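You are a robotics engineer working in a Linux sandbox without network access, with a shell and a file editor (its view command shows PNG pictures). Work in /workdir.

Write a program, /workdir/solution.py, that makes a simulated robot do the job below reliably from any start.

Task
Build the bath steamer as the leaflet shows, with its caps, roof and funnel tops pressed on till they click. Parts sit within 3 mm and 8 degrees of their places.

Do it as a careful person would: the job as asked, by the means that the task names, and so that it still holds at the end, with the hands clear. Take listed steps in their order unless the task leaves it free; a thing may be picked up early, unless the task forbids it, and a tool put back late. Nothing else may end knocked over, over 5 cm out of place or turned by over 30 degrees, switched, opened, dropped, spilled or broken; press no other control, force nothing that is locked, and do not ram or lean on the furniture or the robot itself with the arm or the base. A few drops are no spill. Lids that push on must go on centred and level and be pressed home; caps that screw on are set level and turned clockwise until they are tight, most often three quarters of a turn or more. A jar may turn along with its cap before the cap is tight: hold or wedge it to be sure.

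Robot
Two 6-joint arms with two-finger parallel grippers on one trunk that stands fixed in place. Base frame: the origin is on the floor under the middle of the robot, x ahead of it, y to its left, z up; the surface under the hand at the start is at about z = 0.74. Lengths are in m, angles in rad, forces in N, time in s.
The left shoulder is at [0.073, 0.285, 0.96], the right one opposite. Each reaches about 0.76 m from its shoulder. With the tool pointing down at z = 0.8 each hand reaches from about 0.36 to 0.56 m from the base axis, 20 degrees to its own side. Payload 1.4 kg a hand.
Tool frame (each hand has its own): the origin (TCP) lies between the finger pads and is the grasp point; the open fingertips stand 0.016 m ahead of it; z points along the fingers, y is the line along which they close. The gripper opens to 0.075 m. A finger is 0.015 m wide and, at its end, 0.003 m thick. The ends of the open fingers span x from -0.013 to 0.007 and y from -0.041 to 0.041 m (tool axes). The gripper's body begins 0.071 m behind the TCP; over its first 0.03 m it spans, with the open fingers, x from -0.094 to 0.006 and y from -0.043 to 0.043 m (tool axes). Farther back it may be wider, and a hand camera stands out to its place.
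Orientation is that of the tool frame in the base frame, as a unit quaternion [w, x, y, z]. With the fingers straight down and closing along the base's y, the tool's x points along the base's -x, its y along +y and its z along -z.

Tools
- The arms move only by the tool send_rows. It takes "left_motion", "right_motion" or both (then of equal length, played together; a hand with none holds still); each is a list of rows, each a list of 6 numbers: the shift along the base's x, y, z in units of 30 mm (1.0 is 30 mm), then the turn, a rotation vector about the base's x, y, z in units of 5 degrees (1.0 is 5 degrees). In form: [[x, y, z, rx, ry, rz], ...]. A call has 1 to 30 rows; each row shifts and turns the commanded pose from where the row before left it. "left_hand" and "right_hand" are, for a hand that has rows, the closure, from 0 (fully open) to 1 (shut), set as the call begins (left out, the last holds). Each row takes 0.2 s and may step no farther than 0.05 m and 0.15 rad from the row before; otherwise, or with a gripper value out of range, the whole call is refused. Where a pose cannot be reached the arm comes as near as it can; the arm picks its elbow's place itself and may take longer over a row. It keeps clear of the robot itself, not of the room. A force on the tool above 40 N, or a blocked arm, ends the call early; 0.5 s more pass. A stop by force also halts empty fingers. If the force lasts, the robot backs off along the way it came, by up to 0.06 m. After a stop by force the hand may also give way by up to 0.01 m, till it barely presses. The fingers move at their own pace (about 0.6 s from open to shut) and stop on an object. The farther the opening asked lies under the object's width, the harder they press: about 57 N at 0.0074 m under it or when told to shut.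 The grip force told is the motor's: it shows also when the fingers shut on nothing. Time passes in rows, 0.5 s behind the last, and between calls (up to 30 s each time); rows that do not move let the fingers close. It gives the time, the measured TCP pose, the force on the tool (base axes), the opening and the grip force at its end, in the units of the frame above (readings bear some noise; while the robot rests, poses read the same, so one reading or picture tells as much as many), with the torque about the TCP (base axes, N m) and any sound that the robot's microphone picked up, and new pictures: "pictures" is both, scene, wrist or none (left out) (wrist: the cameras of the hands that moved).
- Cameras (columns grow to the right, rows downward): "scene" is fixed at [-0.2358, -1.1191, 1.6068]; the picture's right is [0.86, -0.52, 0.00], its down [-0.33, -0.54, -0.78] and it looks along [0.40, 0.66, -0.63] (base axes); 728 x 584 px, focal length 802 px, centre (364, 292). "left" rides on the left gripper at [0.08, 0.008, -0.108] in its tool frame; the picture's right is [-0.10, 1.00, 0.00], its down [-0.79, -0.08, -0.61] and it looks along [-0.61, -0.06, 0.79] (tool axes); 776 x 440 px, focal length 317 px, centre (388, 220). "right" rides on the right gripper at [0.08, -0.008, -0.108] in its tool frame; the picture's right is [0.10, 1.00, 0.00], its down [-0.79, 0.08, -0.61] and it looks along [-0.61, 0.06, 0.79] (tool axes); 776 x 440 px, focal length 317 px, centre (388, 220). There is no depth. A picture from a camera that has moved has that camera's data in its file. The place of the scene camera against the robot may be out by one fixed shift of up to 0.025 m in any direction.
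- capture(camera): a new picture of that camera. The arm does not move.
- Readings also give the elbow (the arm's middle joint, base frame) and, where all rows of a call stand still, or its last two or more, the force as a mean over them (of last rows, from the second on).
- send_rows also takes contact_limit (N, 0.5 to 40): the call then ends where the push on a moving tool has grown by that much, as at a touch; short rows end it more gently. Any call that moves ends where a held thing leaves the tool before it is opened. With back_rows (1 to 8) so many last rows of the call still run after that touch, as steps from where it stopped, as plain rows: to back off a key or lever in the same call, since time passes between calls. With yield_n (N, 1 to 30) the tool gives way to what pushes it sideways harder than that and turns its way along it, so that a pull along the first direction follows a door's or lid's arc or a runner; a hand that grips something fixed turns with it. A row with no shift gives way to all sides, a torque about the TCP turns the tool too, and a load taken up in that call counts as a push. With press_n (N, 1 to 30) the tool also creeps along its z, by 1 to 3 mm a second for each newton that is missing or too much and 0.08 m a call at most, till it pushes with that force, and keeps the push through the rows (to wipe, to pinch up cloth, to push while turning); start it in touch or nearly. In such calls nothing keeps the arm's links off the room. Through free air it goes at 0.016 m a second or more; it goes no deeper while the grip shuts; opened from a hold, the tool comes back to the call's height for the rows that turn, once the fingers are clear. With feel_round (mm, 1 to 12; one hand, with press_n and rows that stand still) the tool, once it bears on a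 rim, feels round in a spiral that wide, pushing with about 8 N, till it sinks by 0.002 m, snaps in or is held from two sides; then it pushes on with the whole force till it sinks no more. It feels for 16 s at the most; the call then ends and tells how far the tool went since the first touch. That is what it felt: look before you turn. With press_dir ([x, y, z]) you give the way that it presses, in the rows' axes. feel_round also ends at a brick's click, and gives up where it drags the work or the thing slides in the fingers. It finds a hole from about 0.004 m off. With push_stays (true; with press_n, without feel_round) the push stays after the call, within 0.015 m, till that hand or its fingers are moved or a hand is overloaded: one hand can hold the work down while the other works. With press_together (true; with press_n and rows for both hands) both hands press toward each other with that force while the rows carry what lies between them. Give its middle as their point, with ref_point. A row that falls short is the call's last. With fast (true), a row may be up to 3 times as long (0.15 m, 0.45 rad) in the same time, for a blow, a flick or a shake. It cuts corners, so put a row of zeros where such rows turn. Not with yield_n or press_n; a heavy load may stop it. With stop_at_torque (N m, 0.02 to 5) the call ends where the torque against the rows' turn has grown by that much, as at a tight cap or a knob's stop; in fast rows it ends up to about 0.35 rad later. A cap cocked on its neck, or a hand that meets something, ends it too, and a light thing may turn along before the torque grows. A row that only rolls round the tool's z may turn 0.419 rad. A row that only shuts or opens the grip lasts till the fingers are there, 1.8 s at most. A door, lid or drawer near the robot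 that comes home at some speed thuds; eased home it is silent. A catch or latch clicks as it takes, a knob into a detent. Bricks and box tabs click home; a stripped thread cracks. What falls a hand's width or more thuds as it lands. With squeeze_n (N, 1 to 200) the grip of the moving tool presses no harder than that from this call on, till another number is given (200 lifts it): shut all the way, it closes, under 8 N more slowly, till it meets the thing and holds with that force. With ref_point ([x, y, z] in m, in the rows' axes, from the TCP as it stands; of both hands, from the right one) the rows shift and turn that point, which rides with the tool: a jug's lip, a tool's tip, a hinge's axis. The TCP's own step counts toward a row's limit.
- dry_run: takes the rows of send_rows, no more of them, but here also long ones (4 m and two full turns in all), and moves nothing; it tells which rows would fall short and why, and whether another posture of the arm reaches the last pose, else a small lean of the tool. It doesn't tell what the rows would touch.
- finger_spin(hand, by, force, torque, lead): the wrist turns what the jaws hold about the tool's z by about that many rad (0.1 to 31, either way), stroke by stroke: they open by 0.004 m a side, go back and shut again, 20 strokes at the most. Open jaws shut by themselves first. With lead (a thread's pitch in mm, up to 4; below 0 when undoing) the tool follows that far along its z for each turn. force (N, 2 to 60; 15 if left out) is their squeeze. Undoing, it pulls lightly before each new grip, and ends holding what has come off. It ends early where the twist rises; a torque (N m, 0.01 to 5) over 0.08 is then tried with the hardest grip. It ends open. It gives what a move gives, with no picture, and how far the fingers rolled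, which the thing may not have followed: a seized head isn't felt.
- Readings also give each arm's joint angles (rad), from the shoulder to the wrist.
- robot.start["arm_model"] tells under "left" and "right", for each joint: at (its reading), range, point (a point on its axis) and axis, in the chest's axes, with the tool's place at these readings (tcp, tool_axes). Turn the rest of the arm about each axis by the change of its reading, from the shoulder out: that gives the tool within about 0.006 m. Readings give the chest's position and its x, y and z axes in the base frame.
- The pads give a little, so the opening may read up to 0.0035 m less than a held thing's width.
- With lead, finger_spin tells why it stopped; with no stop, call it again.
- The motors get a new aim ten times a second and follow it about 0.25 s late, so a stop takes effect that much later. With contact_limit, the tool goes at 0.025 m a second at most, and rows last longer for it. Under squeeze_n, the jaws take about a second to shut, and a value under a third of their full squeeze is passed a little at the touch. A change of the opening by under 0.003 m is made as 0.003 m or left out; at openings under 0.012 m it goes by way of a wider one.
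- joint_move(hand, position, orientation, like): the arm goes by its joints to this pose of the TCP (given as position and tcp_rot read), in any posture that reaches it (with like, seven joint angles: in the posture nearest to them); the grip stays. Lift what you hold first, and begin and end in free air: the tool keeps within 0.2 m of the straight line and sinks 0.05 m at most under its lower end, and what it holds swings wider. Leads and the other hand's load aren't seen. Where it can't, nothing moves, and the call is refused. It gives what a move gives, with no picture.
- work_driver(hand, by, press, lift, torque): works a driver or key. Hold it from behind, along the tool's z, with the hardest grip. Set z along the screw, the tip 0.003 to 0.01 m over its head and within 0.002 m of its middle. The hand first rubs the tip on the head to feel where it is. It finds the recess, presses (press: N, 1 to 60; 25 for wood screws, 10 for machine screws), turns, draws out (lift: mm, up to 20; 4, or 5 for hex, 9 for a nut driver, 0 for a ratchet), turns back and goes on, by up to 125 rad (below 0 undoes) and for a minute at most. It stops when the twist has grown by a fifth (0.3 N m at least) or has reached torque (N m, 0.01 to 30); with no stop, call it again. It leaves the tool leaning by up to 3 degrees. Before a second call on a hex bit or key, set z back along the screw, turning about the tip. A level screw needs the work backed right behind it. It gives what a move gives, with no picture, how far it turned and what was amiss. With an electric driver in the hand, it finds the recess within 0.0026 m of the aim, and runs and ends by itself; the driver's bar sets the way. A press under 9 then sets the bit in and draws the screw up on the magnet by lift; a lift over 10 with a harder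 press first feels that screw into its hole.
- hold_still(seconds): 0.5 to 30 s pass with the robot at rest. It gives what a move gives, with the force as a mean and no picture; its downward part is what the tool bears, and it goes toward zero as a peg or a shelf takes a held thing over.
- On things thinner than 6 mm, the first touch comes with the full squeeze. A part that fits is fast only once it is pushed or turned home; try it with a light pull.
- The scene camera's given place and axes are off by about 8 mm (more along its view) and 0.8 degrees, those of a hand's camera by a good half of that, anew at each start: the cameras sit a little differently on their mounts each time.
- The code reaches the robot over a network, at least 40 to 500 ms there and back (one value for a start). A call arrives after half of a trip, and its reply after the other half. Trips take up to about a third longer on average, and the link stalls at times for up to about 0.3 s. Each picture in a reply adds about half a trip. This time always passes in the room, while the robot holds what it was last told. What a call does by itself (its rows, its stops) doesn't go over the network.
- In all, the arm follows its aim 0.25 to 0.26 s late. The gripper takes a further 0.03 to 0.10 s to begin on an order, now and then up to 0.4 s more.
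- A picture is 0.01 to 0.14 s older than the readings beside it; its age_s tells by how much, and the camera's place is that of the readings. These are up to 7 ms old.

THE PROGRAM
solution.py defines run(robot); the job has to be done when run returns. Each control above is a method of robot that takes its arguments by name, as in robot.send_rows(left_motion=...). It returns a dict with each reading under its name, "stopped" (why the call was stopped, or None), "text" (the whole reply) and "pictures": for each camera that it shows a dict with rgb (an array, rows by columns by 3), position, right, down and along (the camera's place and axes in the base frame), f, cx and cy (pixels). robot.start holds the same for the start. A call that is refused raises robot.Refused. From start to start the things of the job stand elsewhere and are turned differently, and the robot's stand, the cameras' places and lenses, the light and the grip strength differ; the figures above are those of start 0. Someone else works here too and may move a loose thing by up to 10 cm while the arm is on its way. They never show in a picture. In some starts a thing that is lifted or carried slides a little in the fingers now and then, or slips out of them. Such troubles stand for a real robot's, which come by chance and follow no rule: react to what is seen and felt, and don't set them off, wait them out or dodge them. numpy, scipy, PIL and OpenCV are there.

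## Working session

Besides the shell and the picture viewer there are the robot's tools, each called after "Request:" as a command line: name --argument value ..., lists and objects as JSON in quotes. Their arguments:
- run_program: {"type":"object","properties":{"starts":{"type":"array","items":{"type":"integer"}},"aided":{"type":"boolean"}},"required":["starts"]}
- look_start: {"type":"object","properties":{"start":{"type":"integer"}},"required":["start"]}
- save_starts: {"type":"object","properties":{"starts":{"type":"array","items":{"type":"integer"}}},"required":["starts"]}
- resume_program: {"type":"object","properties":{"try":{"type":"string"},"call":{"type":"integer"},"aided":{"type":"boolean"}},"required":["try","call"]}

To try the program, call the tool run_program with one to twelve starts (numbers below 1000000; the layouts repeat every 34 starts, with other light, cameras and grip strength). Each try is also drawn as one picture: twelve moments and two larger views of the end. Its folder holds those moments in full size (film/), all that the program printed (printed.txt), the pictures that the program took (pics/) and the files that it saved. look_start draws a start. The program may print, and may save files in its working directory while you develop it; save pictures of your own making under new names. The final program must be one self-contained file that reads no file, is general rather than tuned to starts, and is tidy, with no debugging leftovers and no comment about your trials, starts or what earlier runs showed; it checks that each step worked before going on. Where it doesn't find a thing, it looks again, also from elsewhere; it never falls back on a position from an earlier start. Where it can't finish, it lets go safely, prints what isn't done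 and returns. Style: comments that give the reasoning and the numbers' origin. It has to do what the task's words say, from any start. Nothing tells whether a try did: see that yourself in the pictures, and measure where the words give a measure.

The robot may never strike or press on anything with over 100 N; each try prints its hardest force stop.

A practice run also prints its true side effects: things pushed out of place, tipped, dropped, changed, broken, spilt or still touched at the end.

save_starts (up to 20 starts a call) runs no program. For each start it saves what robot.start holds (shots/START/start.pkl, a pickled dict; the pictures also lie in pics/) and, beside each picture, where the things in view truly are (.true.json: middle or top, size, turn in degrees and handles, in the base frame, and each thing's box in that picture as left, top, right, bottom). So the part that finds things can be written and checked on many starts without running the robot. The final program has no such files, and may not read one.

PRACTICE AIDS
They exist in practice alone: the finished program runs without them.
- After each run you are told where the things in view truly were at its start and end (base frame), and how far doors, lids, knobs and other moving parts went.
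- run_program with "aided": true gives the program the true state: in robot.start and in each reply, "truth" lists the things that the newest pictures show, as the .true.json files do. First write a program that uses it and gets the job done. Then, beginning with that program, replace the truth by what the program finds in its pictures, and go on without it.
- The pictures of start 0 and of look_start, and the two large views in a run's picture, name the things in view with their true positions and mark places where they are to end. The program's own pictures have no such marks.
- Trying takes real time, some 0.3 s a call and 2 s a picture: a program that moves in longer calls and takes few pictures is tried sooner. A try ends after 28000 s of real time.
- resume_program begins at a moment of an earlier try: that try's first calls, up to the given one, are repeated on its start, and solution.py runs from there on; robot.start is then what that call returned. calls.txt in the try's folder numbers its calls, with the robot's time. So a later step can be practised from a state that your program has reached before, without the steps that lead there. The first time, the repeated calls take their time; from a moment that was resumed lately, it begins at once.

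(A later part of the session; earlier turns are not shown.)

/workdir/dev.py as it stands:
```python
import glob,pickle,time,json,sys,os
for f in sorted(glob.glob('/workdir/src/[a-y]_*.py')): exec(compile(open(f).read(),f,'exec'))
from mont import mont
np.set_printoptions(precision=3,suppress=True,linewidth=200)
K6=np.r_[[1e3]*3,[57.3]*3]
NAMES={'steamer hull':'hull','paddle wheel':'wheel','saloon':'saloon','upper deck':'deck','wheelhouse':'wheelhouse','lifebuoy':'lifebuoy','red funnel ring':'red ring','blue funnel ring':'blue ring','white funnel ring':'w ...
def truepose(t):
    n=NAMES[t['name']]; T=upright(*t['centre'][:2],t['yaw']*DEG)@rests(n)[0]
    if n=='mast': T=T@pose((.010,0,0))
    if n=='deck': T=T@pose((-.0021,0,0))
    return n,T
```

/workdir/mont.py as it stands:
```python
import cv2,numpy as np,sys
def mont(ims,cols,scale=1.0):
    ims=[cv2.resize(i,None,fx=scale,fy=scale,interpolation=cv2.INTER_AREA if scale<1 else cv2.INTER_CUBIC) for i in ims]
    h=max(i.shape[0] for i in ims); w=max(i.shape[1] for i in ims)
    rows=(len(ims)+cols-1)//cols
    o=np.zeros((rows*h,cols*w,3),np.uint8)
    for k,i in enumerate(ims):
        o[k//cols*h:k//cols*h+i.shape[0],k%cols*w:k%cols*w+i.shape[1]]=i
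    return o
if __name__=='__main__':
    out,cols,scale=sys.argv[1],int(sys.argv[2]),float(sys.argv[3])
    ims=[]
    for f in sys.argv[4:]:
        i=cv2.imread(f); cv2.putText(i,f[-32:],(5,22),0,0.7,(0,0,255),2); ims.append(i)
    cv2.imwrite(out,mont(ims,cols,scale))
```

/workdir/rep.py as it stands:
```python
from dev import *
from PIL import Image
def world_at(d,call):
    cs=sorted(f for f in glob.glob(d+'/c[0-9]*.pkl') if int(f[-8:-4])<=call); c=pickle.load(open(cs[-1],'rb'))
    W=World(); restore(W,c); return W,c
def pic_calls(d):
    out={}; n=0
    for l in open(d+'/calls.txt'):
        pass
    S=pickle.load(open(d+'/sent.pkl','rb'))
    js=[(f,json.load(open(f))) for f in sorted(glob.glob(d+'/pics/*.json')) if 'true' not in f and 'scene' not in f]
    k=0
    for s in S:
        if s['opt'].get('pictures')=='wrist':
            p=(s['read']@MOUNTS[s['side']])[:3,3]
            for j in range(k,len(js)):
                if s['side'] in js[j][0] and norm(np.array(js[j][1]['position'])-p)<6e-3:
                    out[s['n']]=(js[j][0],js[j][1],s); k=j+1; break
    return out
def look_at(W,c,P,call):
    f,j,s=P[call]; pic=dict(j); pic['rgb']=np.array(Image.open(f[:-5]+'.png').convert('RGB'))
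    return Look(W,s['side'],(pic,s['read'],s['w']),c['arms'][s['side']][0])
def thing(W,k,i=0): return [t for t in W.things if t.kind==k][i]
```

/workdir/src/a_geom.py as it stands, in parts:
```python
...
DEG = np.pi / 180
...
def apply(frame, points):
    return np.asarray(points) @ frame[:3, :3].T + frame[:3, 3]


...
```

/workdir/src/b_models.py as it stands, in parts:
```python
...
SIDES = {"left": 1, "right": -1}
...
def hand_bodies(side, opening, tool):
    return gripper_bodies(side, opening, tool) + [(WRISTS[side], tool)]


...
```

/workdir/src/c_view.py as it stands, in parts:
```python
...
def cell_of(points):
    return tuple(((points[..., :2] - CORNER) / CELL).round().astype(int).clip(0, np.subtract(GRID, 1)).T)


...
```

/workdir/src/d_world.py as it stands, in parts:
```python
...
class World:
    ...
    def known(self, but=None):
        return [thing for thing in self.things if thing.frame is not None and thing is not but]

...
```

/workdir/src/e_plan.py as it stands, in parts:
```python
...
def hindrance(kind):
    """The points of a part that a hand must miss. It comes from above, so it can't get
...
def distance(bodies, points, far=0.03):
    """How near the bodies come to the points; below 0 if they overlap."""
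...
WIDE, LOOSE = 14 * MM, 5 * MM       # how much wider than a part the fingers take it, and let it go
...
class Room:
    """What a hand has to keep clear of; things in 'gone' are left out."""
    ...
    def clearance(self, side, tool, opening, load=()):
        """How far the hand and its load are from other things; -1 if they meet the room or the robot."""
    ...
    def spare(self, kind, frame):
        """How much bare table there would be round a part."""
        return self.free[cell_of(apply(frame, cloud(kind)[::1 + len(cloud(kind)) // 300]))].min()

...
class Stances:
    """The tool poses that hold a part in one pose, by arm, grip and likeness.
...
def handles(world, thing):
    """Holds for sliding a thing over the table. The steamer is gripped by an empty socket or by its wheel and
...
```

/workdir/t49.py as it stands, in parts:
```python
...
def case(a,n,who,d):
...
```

```bash
cd /workdir && cat > t51.py <<'E'
from t49 import *
import dev; dev.QUIET[0]=True
for l in sys.stdin:
    w=l.split(); ok,W,seats=case(w[1],int(w[2]),int(w[3]),np.array([float(w[4]),float(w[5]),0]))
    th=W.want; H=handles(W,th); R=Room(W); S=Stances(R,'hull',th.frame,H); print(l.strip(), 'spare',Room(W,[th]).spare(th.kind,th.frame))
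    for si,gi in zip(*np.nonzero(np.isfinite(S.least))):
        side=list(SIDES)[si]; T=S.tools[gi,0]; B=hand_bodies(side,0,T)
        near={t.kind:distance(B,apply(t.frame,hindrance(t.kind))) for t in W.known()}; k=min(near,key=near.get)
        C=np.concatenate([apply(f,s.corners) for ss,f in B for s in ss]); low=(C[:,2]-R.heights[cell_of(C)]); 
        print('  ',side,'tilt %.0f head %.0f roll %.2f'%(np.arccos(-T[2,2])/DEG,np.arctan2(T[1,2],T[0,2])/DEG,T[2,1]),'%.1f'%S.least[si,gi],'%.3f'%R.clearance(side,T,H[gi].width+WIDE),k,'%.3f'%near[k],'%.3f'%low.min(),C[low.argmin()])
E
(grep -h FAIL mc1.txt mc2.txt | grep " cap "; echo X 034_start203 146 0 0 0) | python3 t51.py
```

```text
FAIL 033_start91 75 0 0.06 0.039 cap 0.774 0.371 r0.718  3s spare 0.09993799
   left tilt 58 head 6 roll -0.00 7.1 -1.000 cap 0.002 -0.001 [0.608 0.351 0.739]
   left tilt 54 head 6 roll 0.66 6.4 0.003 cap 0.003 0.014 [0.772 0.37  0.754]
   left tilt 54 head 6 roll -0.66 6.5 0.000 saloon 0.000 0.014 [0.772 0.371 0.754]
   left tilt 60 head 6 roll 0.50 7.0 0.003 cap 0.003 0.008 [0.611 0.411 0.748]
   left tilt 60 head 6 roll -0.50 7.0 -1.000 saloon -0.001 -0.000 [0.615 0.318 0.74 ]
   left tilt 60 head 6 roll 0.71 5.8 0.003 cap 0.003 0.013 [0.773 0.37  0.753]
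   left tilt 60 head 6 roll -0.71 5.8 -0.010 saloon -0.010 0.013 [0.773 0.371 0.753]
   left tilt 66 head 6 roll 0.52 7.6 -1.000 cap 0.003 -0.009 [0.613 0.411 0.731]
   left tilt 66 head 6 roll -0.52 7.5 -1.000 saloon 0.000 -0.017 [0.618 0.318 0.723]
   left tilt 66 head 6 roll 0.75 6.5 0.003 cap 0.003 0.012 [0.685 0.346 0.752]
   left tilt 66 head 6 roll -0.75 6.5 -1.000 saloon -0.007 -0.000 [0.628 0.289 0.74 ]
   left tilt 54 head 21 roll -0.66 5.7 -0.000 saloon -0.000 0.014 [0.772 0.371 0.754]
   left tilt 60 head 21 roll -0.50 6.8 -1.000 saloon -0.006 -0.000 [0.634 0.279 0.74 ]
   left tilt 60 head 21 roll -0.71 5.8 -0.010 saloon -0.010 0.013 [0.772 0.371 0.753]
   left tilt 66 head 21 roll 0.52 8.0 -1.000 cap 0.003 -0.009 [0.608 0.367 0.731]
   left tilt 66 head 21 roll -0.52 7.5 -1.000 saloon -0.009 -0.017 [0.637 0.279 0.723]
   left tilt 66 head 21 roll 0.75 7.0 0.002 saloon 0.002 0.012 [0.695 0.324 0.752]
   left tilt 66 head 21 roll -0.75 6.5 -1.000 saloon -0.007 -0.000 [0.654 0.254 0.74 ]
   left tilt 54 head 36 roll -0.66 6.4 0.003 cap 0.003 0.014 [0.772 0.37  0.754]
   left tilt 60 head 36 roll -0.50 7.7 -1.000 saloon -0.006 -0.000 [0.663 0.245 0.74 ]
   left tilt 60 head 36 roll -0.71 5.8 -0.003 saloon -0.003 0.013 [0.772 0.37  0.753]
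   left tilt 66 head 36 roll -0.52 7.5 -1.000 saloon -0.008 -0.017 [0.665 0.247 0.723]
   left tilt 66 head 36 roll -0.75 6.5 -1.000 saloon -0.002 -0.000 [0.689 0.227 0.74 ]
   left tilt 66 head 51 roll -0.75 7.7 -1.000 saloon -0.003 -0.000 [0.729 0.209 0.74 ]
   left tilt 66 head -39 roll 0.75 7.8 0.002 cap 0.002 0.012 [0.694 0.416 0.752]
   left tilt 54 head -24 roll 0.66 6.5 0.002 cap 0.002 0.014 [0.772 0.371 0.754]
   left tilt 60 head -24 roll 0.50 7.7 0.003 cap 0.003 0.008 [0.653 0.487 0.748]
   left tilt 60 head -24 roll 0.71 5.8 0.002 cap 0.002 0.013 [0.772 0.371 0.753]
   left tilt 66 head -24 roll 0.52 7.5 -1.000 cap 0.003 -0.009 [0.654 0.486 0.731]
   left tilt 66 head -24 roll 0.75 6.5 0.002 cap 0.002 0.012 [0.685 0.394 0.752]
   left tilt 54 head -9 roll 0.66 5.8 0.002 cap 0.002 0.014 [0.772 0.37  0.754]
   left tilt 60 head -9 roll 0.50 6.8 0.003 cap 0.003 0.008 [0.627 0.451 0.748]
   left tilt 60 head -9 roll 0.71 5.8 0.002 cap 0.002 0.013 [0.773 0.37  0.753]
   left tilt 66 head -9 roll 0.52 7.6 -1.000 cap 0.003 -0.009 [0.628 0.451 0.731]
   left tilt 66 head -9 roll -0.52 8.0 -1.000 cap 0.002 -0.017 [0.609 0.36  0.723]
   left tilt 66 head -9 roll 0.75 6.5 0.002 cap 0.002 0.012 [0.682 0.37  0.752]
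   left tilt 66 head -9 roll -0.75 7.1 -1.000 cap 0.003 -0.000 [0.612 0.329 0.74 ]
FAIL 032_start57 70 0 0.057 0.015 cap 0.773 0.345 r0.714  4s spare 0.08787599
   left tilt 58 head 2 roll -0.00 6.8 -1.000 cap 0.002 -0.001 [0.605 0.335 0.739]
   left tilt 58 head 17 roll -0.00 7.3 -1.000 saloon -0.006 -0.001 [0.614 0.292 0.739]
   left tilt 54 head 2 roll 0.46 7.5 0.003 cap 0.003 0.014 [0.771 0.344 0.754]
   left tilt 54 head 2 roll 0.66 5.9 0.003 cap 0.003 0.014 [0.77  0.344 0.754]
   left tilt 54 head 2 roll -0.66 6.2 0.001 saloon 0.001 0.014 [0.77  0.346 0.754]
   left tilt 60 head 2 roll 0.50 6.8 0.003 cap 0.003 0.008 [0.612 0.394 0.748]
   left tilt 60 head 2 roll -0.50 6.8 -1.000 saloon -0.006 -0.000 [0.611 0.302 0.74 ]
   left tilt 60 head 2 roll 0.71 5.8 0.003 cap 0.003 0.013 [0.771 0.344 0.753]
   left tilt 60 head 2 roll -0.71 5.8 -0.010 saloon -0.010 0.013 [0.771 0.346 0.753]
   left tilt 66 head 2 roll 0.52 7.6 -1.000 cap 0.003 -0.009 [0.614 0.395 0.731]
   left tilt 66 head 2 roll -0.52 7.5 -1.000 saloon -0.007 -0.017 [0.613 0.302 0.723]
   left tilt 66 head 2 roll 0.75 6.5 0.001 saloon 0.001 0.012 [0.682 0.326 0.752]
   left tilt 66 head 2 roll -0.75 6.5 -1.000 saloon -0.007 -0.001 [0.622 0.272 0.739]
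   left tilt 54 head 17 roll -0.46 7.2 -0.009 saloon -0.009 0.014 [0.77  0.346 0.754]
   left tilt 54 head 17 roll -0.66 5.4 -0.000 saloon -0.000 0.014 [0.77  0.345 0.754]
   left tilt 60 head 17 roll 0.50 7.9 0.003 cap 0.003 0.008 [0.605 0.351 0.748]
   left tilt 60 head 17 roll -0.50 6.8 -1.000 saloon -0.006 -0.000 [0.628 0.261 0.74 ]
   left tilt 60 head 17 roll 0.71 6.9 0.000 saloon 0.000 0.013 [0.771 0.344 0.753]
   left tilt 60 head 17 roll -0.71 5.8 -0.010 saloon -0.010 0.013 [0.771 0.346 0.753]
   left tilt 66 head 17 roll 0.52 7.6 -1.000 saloon -0.002 -0.009 [0.606 0.352 0.731]
   left tilt 66 head 17 roll -0.52 7.5 -1.000 saloon -0.009 -0.017 [0.63  0.262 0.723]
   left tilt 66 head 17 roll 0.75 6.6 -0.008 saloon -0.008 0.012 [0.691 0.303 0.752]
   left tilt 66 head 17 roll -0.75 6.5 -1.000 saloon -0.007 -0.000 [0.646 0.235 0.74 ]
   left tilt 54 head 32 roll -0.66 5.9 0.001 saloon 0.001 0.014 [0.77  0.345 0.754]
   left tilt 60 head 32 roll -0.50 7.2 -1.000 saloon -0.006 -0.000 [0.654 0.227 0.74 ]
   left tilt 60 head 32 roll -0.71 5.8 -0.009 saloon -0.009 0.013 [0.771 0.345 0.753]
   left tilt 66 head 32 roll -0.52 7.5 -1.000 saloon -0.009 -0.017 [0.657 0.228 0.723]
   left tilt 66 head 32 roll -0.75 6.5 -1.000 saloon -0.007 -0.000 [0.679 0.206 0.74 ]
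   left tilt 66 head 47 roll -0.75 7.0 -1.000 saloon -0.006 -0.000 [0.718 0.187 0.74 ]
   left tilt 66 head -43 roll 0.75 7.7 0.002 cap 0.002 0.012 [0.695 0.395 0.752]
   left tilt 54 head -28 roll 0.66 6.2 0.002 cap 0.002 0.014 [0.77  0.346 0.754]
   left tilt 60 head -28 roll 0.50 7.6 0.003 cap 0.003 0.008 [0.658 0.468 0.748]
   left tilt 60 head -28 roll 0.71 5.8 0.002 cap 0.002 0.013 [0.771 0.345 0.753]
   left tilt 66 head -28 roll 0.52 7.5 -1.000 cap 0.003 -0.009 [0.66  0.467 0.731]
   left tilt 66 head -28 roll 0.75 6.5 0.002 cap 0.002 0.012 [0.685 0.374 0.752]
   left tilt 54 head -13 roll 0.46 7.3 0.003 cap 0.003 0.014 [0.77  0.344 0.754]
   left tilt 54 head -13 roll 0.66 5.5 0.002 cap 0.002 0.014 [0.77  0.345 0.754]
   left tilt 60 head -13 roll 0.50 6.8 0.003 cap 0.003 0.008 [0.63  0.434 0.748]
   left tilt 60 head -13 roll 0.71 5.8 0.002 cap 0.002 0.013 [0.771 0.345 0.753]
   left tilt 66 head -13 roll 0.52 7.5 -1.000 cap 0.003 -0.009 [0.632 0.434 0.731]
   left tilt 66 head -13 roll -0.52 7.9 -1.000 cap 0.002 -0.017 [0.608 0.345 0.723]
   left tilt 66 head -13 roll 0.75 6.5 0.002 cap 0.002 0.012 [0.681 0.35  0.752]
   left tilt 66 head -13 roll -0.75 7.0 -1.000 saloon 0.002 -0.001 [0.608 0.313 0.739]
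X 034_start203 146 0 0 0 spare 0.049999997
   left tilt 66 head -44 roll 0.75 7.3 0.002 cap 0.002 0.012 [0.65  0.012 0.752]
   left tilt 66 head -29 roll 0.75 7.7 0.002 cap 0.002 0.012 [ 0.639 -0.009  0.752]
   left tilt 66 head -14 roll -0.75 7.3 -1.000 hull -0.012 -0.000 [ 0.56  -0.067  0.74 ]
   right tilt 58 head 16 roll -0.00 7.3 -1.000 hull -0.008 -0.001 [ 0.563 -0.082  0.739]
   right tilt 58 head 31 roll -0.00 7.4 -1.000 hull -0.008 -0.001 [ 0.58  -0.122  0.739]
   right tilt 54 head 1 roll 0.66 5.8 0.003 cap 0.003 0.014 [ 0.723 -0.041  0.754]
   right tilt 60 head 1 roll 0.50 6.9 -1.000 cap 0.003 -0.000 [ 0.562 -0.005  0.74 ]
   right tilt 60 head 1 roll 0.71 5.8 0.003 cap 0.003 0.013 [ 0.724 -0.041  0.753]
   right tilt 66 head 1 roll 0.52 7.5 -1.000 cap 0.003 -0.017 [ 0.565 -0.005  0.723]
   right tilt 66 head 1 roll 0.75 6.5 -1.000 cap 0.003 -0.000 [0.572 0.026 0.74 ]
   right tilt 54 head 16 roll 0.66 5.9 0.003 cap 0.003 0.014 [ 0.724 -0.042  0.754]
   right tilt 60 head 16 roll 0.50 6.8 -1.000 hull -0.005 -0.000 [ 0.558 -0.048  0.74 ]
   right tilt 60 head 16 roll -0.50 7.4 -0.008 hull -0.008 0.008 [ 0.588 -0.136  0.748]
   right tilt 60 head 16 roll 0.71 5.8 0.003 cap 0.003 0.013 [ 0.724 -0.041  0.753]
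   right tilt 60 head 16 roll -0.71 6.2 0.002 cap 0.002 0.013 [ 0.724 -0.04   0.753]
   right tilt 66 head 16 roll 0.52 7.5 -1.000 hull -0.008 -0.017 [ 0.561 -0.048  0.723]
   right tilt 66 head 16 roll -0.52 7.5 -1.000 hull -0.008 -0.008 [ 0.589 -0.136  0.732]
   right tilt 66 head 16 roll 0.75 6.5 -1.000 hull -0.003 -0.000 [ 0.56  -0.016  0.74 ]
   right tilt 66 head 16 roll -0.75 6.5 -0.002 hull -0.002 0.012 [ 0.634 -0.049  0.752]
   right tilt 54 head 31 roll -0.66 5.8 0.003 cap 0.003 0.014 [ 0.723 -0.041  0.754]
   right tilt 60 head 31 roll 0.50 7.7 -1.000 hull -0.010 -0.000 [ 0.566 -0.091  0.74 ]
   right tilt 60 head 31 roll -0.50 6.8 0.002 cap 0.002 0.008 [ 0.617 -0.169  0.748]
   right tilt 60 head 31 roll 0.71 6.5 -0.009 wheel -0.009 0.013 [ 0.725 -0.042  0.753]
   right tilt 60 head 31 roll -0.71 5.8 0.003 cap 0.003 0.013 [ 0.724 -0.04   0.753]
   right tilt 66 head 31 roll 0.52 7.5 -1.000 hull -0.009 -0.017 [ 0.568 -0.09   0.723]
   right tilt 66 head 31 roll -0.52 7.5 -1.000 cap 0.002 -0.008 [ 0.619 -0.168  0.732]
   right tilt 66 head 31 roll 0.75 6.5 -1.000 hull -0.012 -0.000 [ 0.559 -0.06   0.74 ]
   right tilt 66 head 31 roll -0.75 6.5 0.003 cap 0.003 0.012 [ 0.639 -0.073  0.752]
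   right tilt 54 head 46 roll -0.66 5.9 0.003 cap 0.003 0.014 [ 0.724 -0.041  0.754]
   right tilt 60 head 46 roll -0.50 7.1 0.002 cap 0.002 0.008 [ 0.654 -0.192  0.748]
   right tilt 60 head 46 roll -0.71 5.8 0.003 cap 0.003 0.013 [ 0.724 -0.041  0.753]
   right tilt 66 head 46 roll -0.52 7.5 -1.000 cap 0.002 -0.008 [ 0.655 -0.191  0.732]
   right tilt 66 head 46 roll -0.75 6.5 0.002 hull 0.002 0.012 [ 0.651 -0.094  0.752]
   right tilt 60 head 61 roll -0.71 6.6 0.003 cap 0.003 0.013 [ 0.724 -0.041  0.753]
   right tilt 66 head 61 roll -0.52 8.4 -1.000 cap 0.003 -0.008 [ 0.697 -0.204  0.732]
   right tilt 66 head 61 roll -0.75 6.5 0.002 cap 0.002 0.012 [ 0.667 -0.112  0.752]
   right tilt 60 head -14 roll 0.71 6.2 0.002 cap 0.002 0.013 [ 0.724 -0.041  0.753]
   right tilt 66 head -14 roll 0.52 8.0 -1.000 cap 0.003 -0.017 [0.579 0.036 0.723]
   right tilt 66 head -14 roll 0.75 6.5 -1.000 cap 0.002 -0.000 [0.594 0.063 0.74 ]
```

```bash
cd /workdir && wc -l src/*.py && cat ed.py && cat build.py && cat t50.py
```

```text
   146 src/a_geom.py
   166 src/b_models.py
   254 src/c_view.py
   426 src/d_world.py
   467 src/e_plan.py
   220 src/f_arm.py
   437 src/g_job.py
    65 src/y_dev.py
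  2181 total
def sub(f,*pairs):
    f='/workdir/src/'+[x for x in __import__('os').listdir('/workdir/src') if x.startswith(f+'_')][0]
    s=open(f).read()
    for a,b in zip(pairs[::2],pairs[1::2]):
        if isinstance(a,tuple):
            assert s.count(a[0])==1,(s.count(a[0]),a)
            i=s.index(a[0]); j=s.index(a[1],i+1) if a[1] else len(s); s=s[:i]+b+s[j:]
        else:
            assert s.count(a)==1,(s.count(a),a); s=s.replace(a,b)
    open(f,'w').write(s)
import glob,sys,re
# usage: build.py [final | extra.py]
arg=sys.argv[1] if len(sys.argv)>1 else None
s=''.join(open(f).read() for f in sorted(glob.glob('/workdir/src/[a-x]_*.py')))
if arg=='final': s=''.join(l for l in s.splitlines(True) if '#DEV' not in l)
else:
    s+=open('/workdir/src/y_dev.py').read()
    if arg: s+=open(arg).read()
compile(s,'solution.py','exec')
open('/workdir/solution.py','w').write(s); print(len(s.splitlines()),'lines')
from t49 import *
import dev; dev.QUIET[0]=True
for l in sys.stdin:
    w=l.split(); ok,W,seats=case(w[1],int(w[2]),int(w[3]),np.array([float(w[4]),float(w[5]),0])); t=time.time()
    print(*w[1:10],chainplan(W,seats),'%.0fs'%(time.time()-t),flush=True)
```

```bash
cd /workdir && cat src/e_plan.py
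```

```text
# ---------------------------------------------------------------- the leaflet's steps

# parent: what the part sits on; at: where, in mm; entry: how far above that it
# is just clear of its pin or socket; click: whether it is a push fit.
Seat = collections.namedtuple("Seat", "kind parent at entry click", defaults=(False,))
MIDSHIPS, UPPER_DECK, RING = sum(PINS) / 2, MAIN_DECK + 30 + 9, 16


def on_pin(kind, x, z, click=False):
    return Seat(kind, "hull", (x, 0, z), PIN_TOP - z, click)


STEPS = [
    Seat("wheel", "hull", (POST_X, 0, 40), 15.7),
    *(Seat("cap", "hull", (POST_X, y, POST_TOP - 6), 6, True) for y in (POST_Y, -POST_Y)),
    on_pin("saloon", MIDSHIPS, MAIN_DECK),
    on_pin("deck", MIDSHIPS, MAIN_DECK + 30),
    *(on_pin(colour + " ring", x, UPPER_DECK + level * RING)
      for level, colours in enumerate((("red", "blue"), ("white", "white"), ("blue", "red")))
      for colour, x in zip(colours, PINS)),
    *(on_pin("funnel top", x, UPPER_DECK + 3 * RING, True) for x in PINS),
    Seat("wheelhouse", "deck", (FORE_STUD[0], 0, 8.6), FORE_STUD[2] - 8.6),
    Seat("roof", "wheelhouse", (0, 0, 27.7), 6.6, True),
    Seat("mast", "hull", (*SOCKETS[0], MAIN_DECK), SOCKET_TOP - MAIN_DECK),
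    Seat("lifebuoy", "deck", (AFT_STUD[0], 0, 8.6), AFT_STUD[2] - 8.6),
    Seat("sailor", "hull", (*SOCKETS[1], MAIN_DECK), SOCKET_TOP - MAIN_DECK),
    Seat("captain", "hull", (*SOCKETS[2], MAIN_DECK), SOCKET_TOP - MAIN_DECK)]


# ---------------------------------------------------------------- ways to hold things

# frame: the tool's, in the part's; pressed: whether the fingertips only bear on the part.
Grip = collections.namedtuple("Grip", "frame width cost pressed", defaults=(False,))
HEEL = np.array([4.8, 0.0, 15.6]) * MM      # the fingertips' corner that is lowest when they tilt forward
TILTS = np.array([0, 8, 15, 22, 28, 34, 40, 45, 50, 54, 58, 63, -8, -16, -26, -36, -42]) * DEG
# Round parts: diameter, height of the fingertips over the foot, and how unwelcome
# that hold is. The tips stay 2 mm over the table and 3 mm over a socket's rim.
WAISTS = {"roof": [(41.8, 2, 0)], "wheelhouse": [(36, 8, 0), (36, 16, 0.5)], "lifebuoy": [(31.4, 1.5, 0)],
          "funnel top": [(28.8, 6, 0)], "cap": [(22.6, 2, 0), (22.6, 4.5, 1)],
          "mast": [(19.6, 13, 0), (19.6, 17, 0.3), (6.4, 35, 1)],
          **{kind: [(19.4, 12, 0), (19.4, 17, 0.5), (18.8, 33, 2)] for kind in ("sailor", "captain")},
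          **{colour + " ring": [(24.6, 3, 0), (24.6, 8, 1)] for colour in ("red", "blue", "white")}}


def pinch(point, heading, tilt):
    """The tool with its lowest corner at a point's height and the upright line
    through that point well within the pads, whose tips are 11 mm wide."""
    tool = hand_pose(point, heading, tilt)
    back = 5.5 * MM * np.clip(1 - tilt / (60 * DEG), 0, 1) * np.array([np.cos(heading), np.sin(heading), 0])
    return shifted(tool, UP * 11 * MM * max(-np.sin(tilt), 0) - back - tool[:3, :3] @ HEEL)


def turns(count, axis=UP):
    return np.array([pose(rotation=rot(np.multiply(axis, 2 * np.pi * k / count))) for k in range(count)])


@functools.lru_cache(None)
def grips(kind):
    if kind == "wheel":     # by its side discs with the tips 2 mm clear of the hub, or else across the paddles
        return [Grip(hand_pose((-0.7 * MM, 0, 22 * MM), 0, 0), 44.2 * MM, 0)] + [
            Grip(pinch((0, -8 * MM * np.sin(tilt), -14 * MM), np.pi / 2, tilt), 51.6 * MM, 1.5) for tilt in TILTS]
    if kind in ("saloon", "deck"):      # the saloon high up, or the pins would meet the palm
        width, height = (52, 17) if kind == "saloon" else (57.8, 2)
        return [Grip(pinch(np.array([x, 0, height]) * MM, heading, tilt), width * MM, (x / 45) ** 2)
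                for x in (0, -25, 25, -50, 50, -70, 70) for tilt in TILTS
                for heading in ((0,) if kind == "saloon" else (0, np.pi))]
    every = [Grip(pinch(UP * height * MM, heading, tilt), width * MM, cost) for width, height, cost in WAISTS[kind]
             for tilt in TILTS for heading in np.arange(0, 360 if kind == "mast" else 1, 15) * DEG]
    return [grip for grip in every if way_out(kind, grip.frame, grip.width) is not None]


def from_above(frame, height, turns, width):
    """Grips on a fallen part, that high up its axis and turned from its direction by so many degrees."""
    point, heading = apply(frame, UP * height) - UP * 4 * MM, np.arctan2(frame[1, 2], frame[0, 2])
    return [Grip(inv(frame) @ pinch(point, heading + turn * DEG, tilt), width, 0) for turn in turns for tilt in TILTS]


def holds_on(thing):
    """The grips on a loose part. A round one that has fallen over can also be taken
    as it lies, by its waist or end to end, so as to be turned."""
    kind, frame = thing.kind, thing.frame
    if kind not in WAISTS or frame[2, 2] > 0.9:
        return grips(kind)
    (width, height, _), length = WAISTS[kind][0], cloud(kind)[:, 2].max()
    more = from_above(frame, (height + 4) * MM, (0, 180), width * MM)
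    if kind != "mast":
        more += from_above(frame, length / 2, (90, -90), length)
    return grips(kind) + [grip for grip in more
                          if grip.frame[2, 2] > -0.4 or way_out(kind, grip.frame, grip.width) is not None]


def way_out(kind, tool, width):
    """The step along the slot that opened fingers need, while they rise from a grip, to get past
    the mast's pennant; None if no step will do. All is in the part's frame."""
    if kind != "mast":
        return np.zeros(3)
    aloft = cloud(kind)[cloud(kind)[:, 2] > 70 * MM]
    heights = np.arange(0, 0.09, 6 * MM)[:, None, None]
    for step in np.outer((0, -0.025, 0.025), np.cross(tool[:3, 1], UP)):
        swept = (aloft - UP * heights - step * np.minimum(heights / HOVER, 1)).reshape(-1, 3)
        stages = ((width, aloft), (width + LOOSE, swept), (width + WIDE, swept))
        if all(distance(hand_bodies(side, opening, tool), points) > min(opening / 2 - 3.5 * MM, 4 * MM)
               for side in SIDES for opening, points in stages):
            return step
    return None


@functools.lru_cache(None)
def likenesses(kind):
    """The turns that leave a part looking the same."""
    if kind == "wheel":
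        return (turns(2)[:, None] @ turns(60, (0, 1, 0))).reshape(-1, 4, 4)
    return turns(36 if kind in ROUND else 2 if kind == "saloon" else 1)


def alike(kind, frame, near):
    """The frame, turned in the ways that don't matter for this kind to be nearest to another."""
    def spun(start, axis):
        twist = Rotation.from_matrix((inv(start) @ near)[:3, :3]).as_quat()
        return start @ pose(rotation=rot(np.eye(3)[axis] * 2 * np.arctan2(twist[axis], twist[3])))

    if kind in ROUND:
        return spun(frame, 2)
    frames = [spun(f, 1) for f in frame @ turns(2)] if kind == "wheel" else frame @ likenesses(kind)
    return min(frames, key=lambda f: norm(gap(f, near)[3:]))


@functools.lru_cache(None)
def cloud(kind):
    """Points 3 to 4 mm apart on a part's edges and upper faces."""
    solids = [solid for solid in SHAPES[kind] if not solid.hollow]
    points = [np.linspace(*ends, 4) for solid in solids for ends in solid.edges]
    for solid in solids:
        low, high = solid.corners.min(0), solid.corners.max(0)
        top = box(*(np.arange(low[i], high[i], 4 * MM) for i in (0, 1)), [high[2]])
        points.append(top[(top @ solid.planes[:, :3].T + solid.planes[:, 3]).max(1) < 1e-5])
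    points = np.concatenate(points)
    return points[np.unique((points / (2 * MM)).round(), axis=0, return_index=True)[1]]


@functools.lru_cache(None)
def hindrance(kind):
    """The points of a part that a hand must miss. It comes from above, so it can't get
    under the pennant; and the mast, which is easily pushed awry, gets 3 mm more."""
    if kind != "mast":
        return cloud(kind)
    return np.r_[cloud(kind), box(range(-36, 7, 3), (-3, 3), range(10, 101, 5)) * MM,
                 lathe([(6.2, z) for z in range(30, 101, 5)], sides=8) * MM]


def distance(bodies, points, far=0.03):
    """How near the bodies come to the points; below 0 if they overlap."""
    for solids, frame in bodies:
        local = apply(inv(frame), points)
        for solid in solids:
            near = local[np.einsum("ij,ij->i", *2 * [local - solid.centre]) < (solid.radius + max(far, 0)) ** 2]
            far = (near @ solid.planes[:, :3].T + solid.planes[:, 3]).max(1).min(initial=far)
    return far


# ---------------------------------------------------------------- planning

def polar(side, swing, radius, twist=0.0, tilt=0.0, z=0.97):
    """A tool pose by its bearing and distance from the shoulder; angles in degrees."""
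    x, y = shoulder(side)[:2] + radius * np.array([np.cos(swing * DEG), np.sin(swing * DEG)])
    return hand_pose((x, y, z), (swing + twist) * DEG, tilt * DEG)


# An idle arm waits drawn in; the left one can't swing out, as a wall is there.
PARKED = {"left": polar("left", 0, 0.15), "right": polar("right", -60, 0.19)}
Plan = collections.namedtuple("Plan", "cost side grip pick place")
NO_PLAN = Plan(np.inf, *[None] * 4)
WIDE, LOOSE = 14 * MM, 5 * MM       # how much wider than a part the fingers take it, and let it go
HOVER = 45 * MM                     # how far the hand comes straight down and goes straight up


class Room:
    """What a hand has to keep clear of; things in 'gone' are left out."""

    def __init__(self, world, gone=()):
        self.world = world
        clouds = {thing: apply(thing.frame, hindrance(thing.kind)) for thing in world.known()}
        self.points = np.concatenate([np.zeros((0, 3))] + [clouds[thing] for thing in clouds if thing not in gone])
        table = world.tabletop(clouds.values())
        # Where no table was seen, there is the wall on the left and, ahead, the
        # leaflet, which leans back by 23 degrees and is 0.28 m high.
        x, y = CELLS[:, :2].T.reshape(2, *GRID)
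        beyond = (table == 0) & (x > 0.53)
        self.heights = TABLE_Z + np.minimum(CELL * np.cumsum(beyond, 0) / np.tan(23 * DEG), 0.29) * beyond
        self.heights[y > y[table > 0].max(initial=0.42)] = 2.0
        table[cell_of(self.points)] = 0
        for thing in world.things:      # one that has gone astray may be anywhere within 10 cm
            if thing.frame is None and thing.last is not None:
                points, away = apply(thing.last, cloud(thing.kind)), np.ones(GRID, np.uint8)
                away[cell_of(points)] = 0
                near = CELL * cv2.distanceTransform(away, cv2.DIST_L2, 5) < 0.11
                self.heights[near] = self.heights[near].clip(TABLE_Z + np.ptp(points[:, 2]) + 0.04)
                table[near] = 0
        self.free = CELL * cv2.distanceTransform(table, cv2.DIST_L2, 5)     # to the nearest thing or edge

    def clearance(self, side, tool, opening, load=()):
        """How far the hand and its load are from other things; -1 if they meet the room or the robot."""
        read, places, axes = chain(side, self.world.joints(side, tool))
        # The fifth joint's motor juts out ahead of the wrist.
        motor = apply(tool @ inv(read), places[4] + 0.07 * SIDES[side] * axes[4]) + box(*[(-0.03, 0.03)] * 3)
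        bodies = hand_bodies(side, min(opening, 0.075), tool)
        corners = np.concatenate([apply(frame, s.corners) for solids, frame in bodies for s in solids] + [motor])
        floor = self.heights[cell_of(corners)] + np.where(norm(corners - tool[:3, 3], axis=1) > 0.05, 2 * MM, -3 * MM)
        # The robot keeps the hands out of a box round its shelf, going by its readings.
        x, y, z = apply(read @ inv(tool), corners).T
        idle = PARKED["left" if side == "right" else "right"] @ pose((-0.03, 0, 0))
        by_idle = (abs(apply(inv(idle), corners)[:, :2]) < (0.14, 0.08)).all(1) & (z > idle[2, 3] - 0.04)
        by_shelf = np.max([x - 0.168, abs(y) - 0.47, z - 0.862], 0).min()
        if by_shelf < 0 or ((corners[:, 2] < floor) | by_idle).any():
            return -1.0
        bodies += [(solids, tool @ place) for solids, place in load]
        near = self.points[(abs(self.points - tool[:3, 3]) < 0.2).all(1)]
        return distance(bodies, near, min(MM + 0.4 * by_shelf, 0.03))

    def strains(self, side, tools, rise, pressing=False):
        """The cost of each tool pose to the arm, there and that much higher. It is
        infinite out of reach, and where fingers that are to grip don't close level."""
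        higher = tools.copy()
        higher[..., 2, 3] += rise
        room = self.world.leeway(side, np.array([tools, higher])).min(0)
        tilt = np.arctan2(-tools[..., 2, 0], -tools[..., 2, 2]) / DEG
        # The more the hand tilts, the flatter its camera looks and the less it tells of depth.
        cost = 5 * (0.3 - room).clip(0) + ((tilt - 5) / 30) ** 2
        # And if the camera is over the robot's shelf, that hides what the fingers go for.
        sight = (tools @ np.r_[0.75 * MOUNTS[side][:3, 3], 1])[..., 0]
        cost += 1.5 * ((0.195 - sight) / 0.02).clip(0, 1) * (abs(tools[..., 1, 3]) < 0.47)
        level = abs(tools[..., 2, 1]) < 0.12
        return np.where((room > 0.01) & (level | pressing) & (abs(tilt) < 66), cost, np.inf)

    def spare(self, kind, frame):
        """How much bare table there would be round a part."""
        return self.free[cell_of(apply(frame, cloud(kind)[::1 + len(cloud(kind)) // 300]))].min()

    def spots(self, kind, rest):
        """Poses in which a part can be set down with room round it."""
        level = kind in ROUND and abs(rest[2, 2]) > 0.9
        places = box(np.arange(0.26, 0.62, 0.05), np.arange(-0.65, 0.36, 0.05), [0])[:, :2]
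        places = sorted(places, key=lambda p: -min(self.free[cell_of(p)], 0.1) + 0.05 * abs(p[0] - 0.4))
        frames = [upright(*place, yaw) @ rest for place in places
                  for yaw in np.arange(0, 1 if level else 180 if kind in ("saloon", "wheel") else 360, 30) * DEG]
        return [frame for frame in frames if self.spare(kind, frame) > 0.025]


def crowding(clear):
    """The cost of a hand's coming that near to other things."""
    return (max(8 * MM - clear, 0) / (4 * MM)) ** 2 if clear > 0.5 * MM else np.inf


class Stances:
    """The tool poses that hold a part in one pose, by arm, grip and likeness.
    Nearness to other things is slow to find, so it is added to a pose's cost
    only when that pose is the cheapest so far."""

    def __init__(self, room, kind, frame, holds, extra=WIDE, rise=0.0, sides=tuple(SIDES)):
        self.room, self.holds, self.extra, self.frame = room, holds, extra, frame
        self.tools = (frame @ likenesses(kind))[None] @ np.array([grip.frame for grip in holds])[:, None]
        pressing = np.array([grip.pressed for grip in holds])[:, None]
        self.costs = np.array([room.strains(side, self.tools, max(rise, HOVER), pressing) for side in SIDES])
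        self.costs += np.array([grip.cost for grip in holds])[:, None] / 2
        self.costs[[side not in sides for side in SIDES]] = np.inf
        for side, tool in room.world.failed:
            again = (norm(self.tools[..., :3, 3] - tool[:3, 3], axis=-1) < 0.03) & (
                norm(self.tools[..., :3, :3] - tool[:3, :3], axis=(-2, -1)) < 0.4)
            self.costs[list(SIDES).index(side)] += 3 * again
        self.least, self.checked = self.costs.min(2), set()

    def best(self, key):
        return self.tools[key[1], self.costs[key].argmin()]

    def sure(self, key):
        """Whether the cheapest pose for this arm and grip has its full cost; if not, it gets it."""
        index = (*key, self.costs[key].argmin())
        if index in self.checked:
            return True
        self.checked.add(index)
        clear = self.room.clearance(list(SIDES)[key[0]], self.best(key), self.holds[key[1]].width + self.extra)
        self.costs[index] += crowding(clear)
        self.least[key] = self.costs[key].min()
        return False


def cheapest(first, middles, last=None):
    """The best way to carry a part from first to one of the middles, counting
    the way on from there to last. Without first, it only takes hold of the middle."""
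    if not middles:
        return NO_PLAN
    least = np.array([middle.least for middle in middles])
    while True:
        legs = [least + end.least for end in (first, last) if end] or [least]
        totals = sum(leg.min((1, 2)) for leg in legs)
        n = totals.argmin()
        if totals[n] == np.inf:
            return NO_PLAN
        keys = [np.unravel_index(leg[n].argmin(), leg.shape[1:]) for leg in legs]
        if (all(end.sure(key) for end, key in zip((first, last), keys) if end)
                and all(middles[n].sure(key) for key in keys)):
            side, grip = keys[0]
            return Plan(totals[n], list(SIDES)[side], middles[n].holds[grip],
                        (first or middles[n]).best(keys[0]), middles[n].best(keys[0]))
        least[n] = middles[n].least


def parent_of(world, seat):
    return world.things[KIT.index(seat.parent)]


def seat_pose(world, seat):
    return parent_of(world, seat).frame @ pose(np.array(seat.at) * MM)


def seat_stances(room, seat, holds=None):
    frame = seat_pose(room.world, seat)
    return Stances(room, seat.kind, frame, holds or grips(seat.kind), LOOSE, (seat.entry + 12) * MM)


def berth_of(seat):
    """A seat's pose in the hull's frame."""
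    below = [berth_of(other) for other in STEPS if other.kind == seat.parent]
    return (below[0] if below else np.eye(4)) @ pose(np.array(seat.at) * MM)


@functools.lru_cache(None)
def openings(seat):
    """Tool poses in the hull's frame that fill a seat past all that is built by then, and their costs."""
    berth = berth_of(seat)
    built = np.concatenate([cloud("hull")] + [apply(berth_of(other), hindrance(other.kind))
                                              for other in STEPS[:STEPS.index(seat)]])
    built = built[built[:, 2] > berth[2, 3] + 10 * MM]
    ways = [(tool, grip.cost / 2 + crowding(distance(hand_bodies("right", grip.width + LOOSE, tool), built)))
            for grip in grips(seat.kind) for tool in berth @ likenesses(seat.kind) @ grip.frame]
    return tuple(map(np.array, zip(*(way for way in ways if way[1] < 4))))


def hardship(room, hull, seat):
    """How hard a seat will be to reach with the hull in this pose."""
    tools, costs = openings(seat)
    strains = [room.strains(side, hull @ tools, max((seat.entry + 12) * MM, HOVER)) for side in SIDES]
    return (strains + costs - costs.min()).min(initial=12)


def carrying(world, thing, seat, gone=()):
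    """The best next move with a loose part, and whether that puts it in its seat.
    Otherwise it is set down where either arm gets a better hold of it, or stood up."""
    room, kind, holds = Room(world, [thing, *gone]), thing.kind, holds_on(thing)
    first, last = Stances(room, kind, thing.frame, holds), seat_stances(room, seat, holds)
    direct = cheapest(first, [last])
    if direct.cost < 3.5 or cheapest(None, [last]).cost == np.inf:
        return direct, True
    for rest in rests(kind):
        stops = [Stances(room, kind, frame, holds) for frame in room.spots(kind, rest)]
        relay = cheapest(first, stops, last)
        if relay.cost < np.inf or direct.cost < np.inf or thing.frame[2, 2] > 0.9 or not stops:
            break
        if rest[2, 2] > 0.9:       # it can't be stood up at once, so it is first laid so that it can
            last = max(stops, key=lambda stop: np.isfinite(stop.least).sum())
    return (direct, True) if direct.cost < relay.cost + 1.5 else (relay._replace(cost=relay.cost + 1.5), False)


def handles(world, thing):
    """Holds for sliding a thing over the table. The steamer is gripped by an empty socket or by its wheel and
    the deck by a stud. Otherwise the fingertips just press on a part, best with their corners in its two holes."""
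    tilts, headings = TILTS[:11], np.arange(0, 360, 15) * DEG
    if thing is world.hull:
        taken = [other.seat.at[:2] for other in world.steamer() if other.seat]
        holds = [Grip(pinch(np.array([*socket, MAIN_DECK + 2]) * MM, heading, tilt), 27.4 * MM, 1)
                 for socket in SOCKETS if socket not in taken for heading in headings for tilt in tilts]
        if STEPS[0].at[:2] in taken:
            wheel = grips("wheel")[0]
            holds += [wheel._replace(frame=pose(np.array(STEPS[0].at) * MM) @ turn @ wheel.frame)
                      for turn in likenesses("wheel")]
        return holds
    if thing.kind == "mast" and thing.frame[2, 2] < 0.9:       # even aslant, as the closing pads turn its pole
        return from_above(thing.frame, 45 * MM, (0, 25, -25, 45, -45, 180, 155, -155, 135, -135), 11 * MM)
    top = {"saloon": 29.4, "deck": 8.6}.get(thing.kind, cloud(thing.kind)[:, 2].max() / MM)
    along, apart = {"saloon": ((0, -50, 50), 47), "deck": ((0, -25, 25), 47)}.get(thing.kind, ((0,), 16))
    places = [(x, apart * MM - WIDE, True) for x in along]
    places += [(x, 2 * radius * MM, False) for x, radius, _ in (AFT_STUD, FORE_STUD) if thing.kind == "deck"]
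    holds = [Grip(pinch(np.array([x, 0, top + 3]) * MM, heading, tilt), width,
                  6 * pressed * (x != 0 or abs(np.cos(heading)) > 0.1), pressed)
             for x, width, pressed in places for heading in headings for tilt in tilts]
    # Tilted farther, the hand reaches 4 cm more, but has to be rolled to keep its camera off the table.
    rolls = [pose(HEEL, rot(UP * roll * DEG)) @ pose(-HEEL) for roll in (35, -35, 55, -55)]
    return holds + [Grip(pinch(UP * (top + 4) * MM, heading, tilt * DEG) @ roll, -WIDE, 8, True)
                    for heading in headings for tilt in (54, 60, 66) for roll in rolls]


def sliding(world, thing, trouble):
    """The best way to slide a thing over free table so as to lessen trouble(room, its pose)."""
    group = world.steamer() if thing is world.hull else [thing]
    room, holds, start = Room(world, group), handles(world, thing), thing.frame
    first, moves = Stances(Room(world), "hull", start, holds), []
    for x, y, turn in box(np.arange(-0.15, 0.04, 0.03), np.arange(-0.09, 0.1, 0.03), np.arange(-28, 29, 14) * DEG):
        step = np.array([x, y, 0, 0, 0, turn])
        spare = [min(room.spare(part.kind, nudged(start, step * share) @ inv(start) @ part.frame)
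                     for part in group if part.kind in (thing.kind, "wheel")) for share in np.linspace(0, 1, 9)]
        if min(spare[1 + (spare[0] < CELL):]) >= np.clip(spare[0], CELL, 2 * CELL):
            effort = 8 * np.hypot(x, y) + abs(turn) + 50 * max(0.04 - spare[-1], 0)
            moves.append((trouble(room, nudged(start, step)) + effort, nudged(start, step)))
    best = NO_PLAN
    for cost, end in sorted(moves, key=lambda move: move[0]):
        if cost < best.cost:
            plan = cheapest(first, [Stances(room, "hull", end, holds)])
            if cost + 0.3 * plan.cost < best.cost and all(
                    room.clearance(plan.side, nudged(plan.pick, gap(plan.place, plan.pick) * share), OPEN) > 3 * MM
                    for share in (0.2, 0.4, 0.6, 0.8)):
                best = plan._replace(cost=cost + 0.3 * plan.cost)
    return best


def towing(world, seats):
    """How to slide the steamer nearer, if one of the next seats is hard to reach and that helps."""
    def trouble(room, hull):
        return sum(max(hardship(room, hull, seat) - 1.5, 0) for seat in seats if "ring" not in seat.kind)

    room, hull = Room(world), world.hull.frame
    if max(hardship(room, hull, seat) for seat in seats[:4]) < 4:
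        return NO_PLAN
    plan = sliding(world, world.hull, trouble)
    log("TOW", seats[0].kind, float(trouble(room, hull)), float(plan.cost), tilts_of(plan))  #DEV
    return plan if plan.cost < trouble(room, hull) - 1 else NO_PLAN


def fetching(world, thing):
    """How to drag a part that no grip reaches to where one does."""
    holds = holds_on(thing)
    return sliding(world, thing, lambda room, frame: Stances(room, thing.kind, frame, holds).least.min())


def freeing(world, thing):
    """How to slide the steamer away from a part that lies too close by it for a hand."""
    points = apply(thing.frame, cloud(thing.kind))

    def trouble(_, hull):
        return 150 * (0.11 - distance([(world.hull.solids, hull)], points, 0.11))

    plan = sliding(world, world.hull, trouble)
    return plan if plan.cost < trouble(None, world.hull.frame) else NO_PLAN


def clearing(world, wanted, seat):
    """A loose part that keeps the hand from the wanted one or from its seat, and how to set it aside."""
    places = np.array([wanted.frame, seat_pose(world, seat)])[:, :3, 3]
    near = [thing for thing in world.known(wanted)
            if thing not in world.steamer() and norm(thing.frame[:3, 3] - places, axis=1).min() < 0.22]
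    plan, direct = carrying(world, wanted, seat, near)
    if plan.cost == np.inf:
        return None, NO_PLAN
    access = plan if direct else cheapest(None, [seat_stances(Room(world, [wanted, *near]), seat)])
    hands = (hand_bodies(plan.side, plan.grip.width + WIDE, plan.pick)
             + hand_bodies(access.side, access.grip.width, access.place))
    clear = {thing: distance(hands, apply(thing.frame, hindrance(thing.kind))) for thing in near}
    for thing in sorted((thing for thing in near if clear[thing] < 0.02), key=clear.get):
        room, holds = Room(world, [thing]), holds_on(thing)
        first = Stances(room, thing.kind, thing.frame, holds)
        for rest in rests(thing.kind):
            plan = cheapest(first, [Stances(room, thing.kind, frame, holds) for frame in room.spots(thing.kind, rest)
                                    if norm(frame[:3, 3] - places, axis=1).min() > 0.2])
            if plan.cost < np.inf:
                return thing, plan
    return None, NO_PLAN
```

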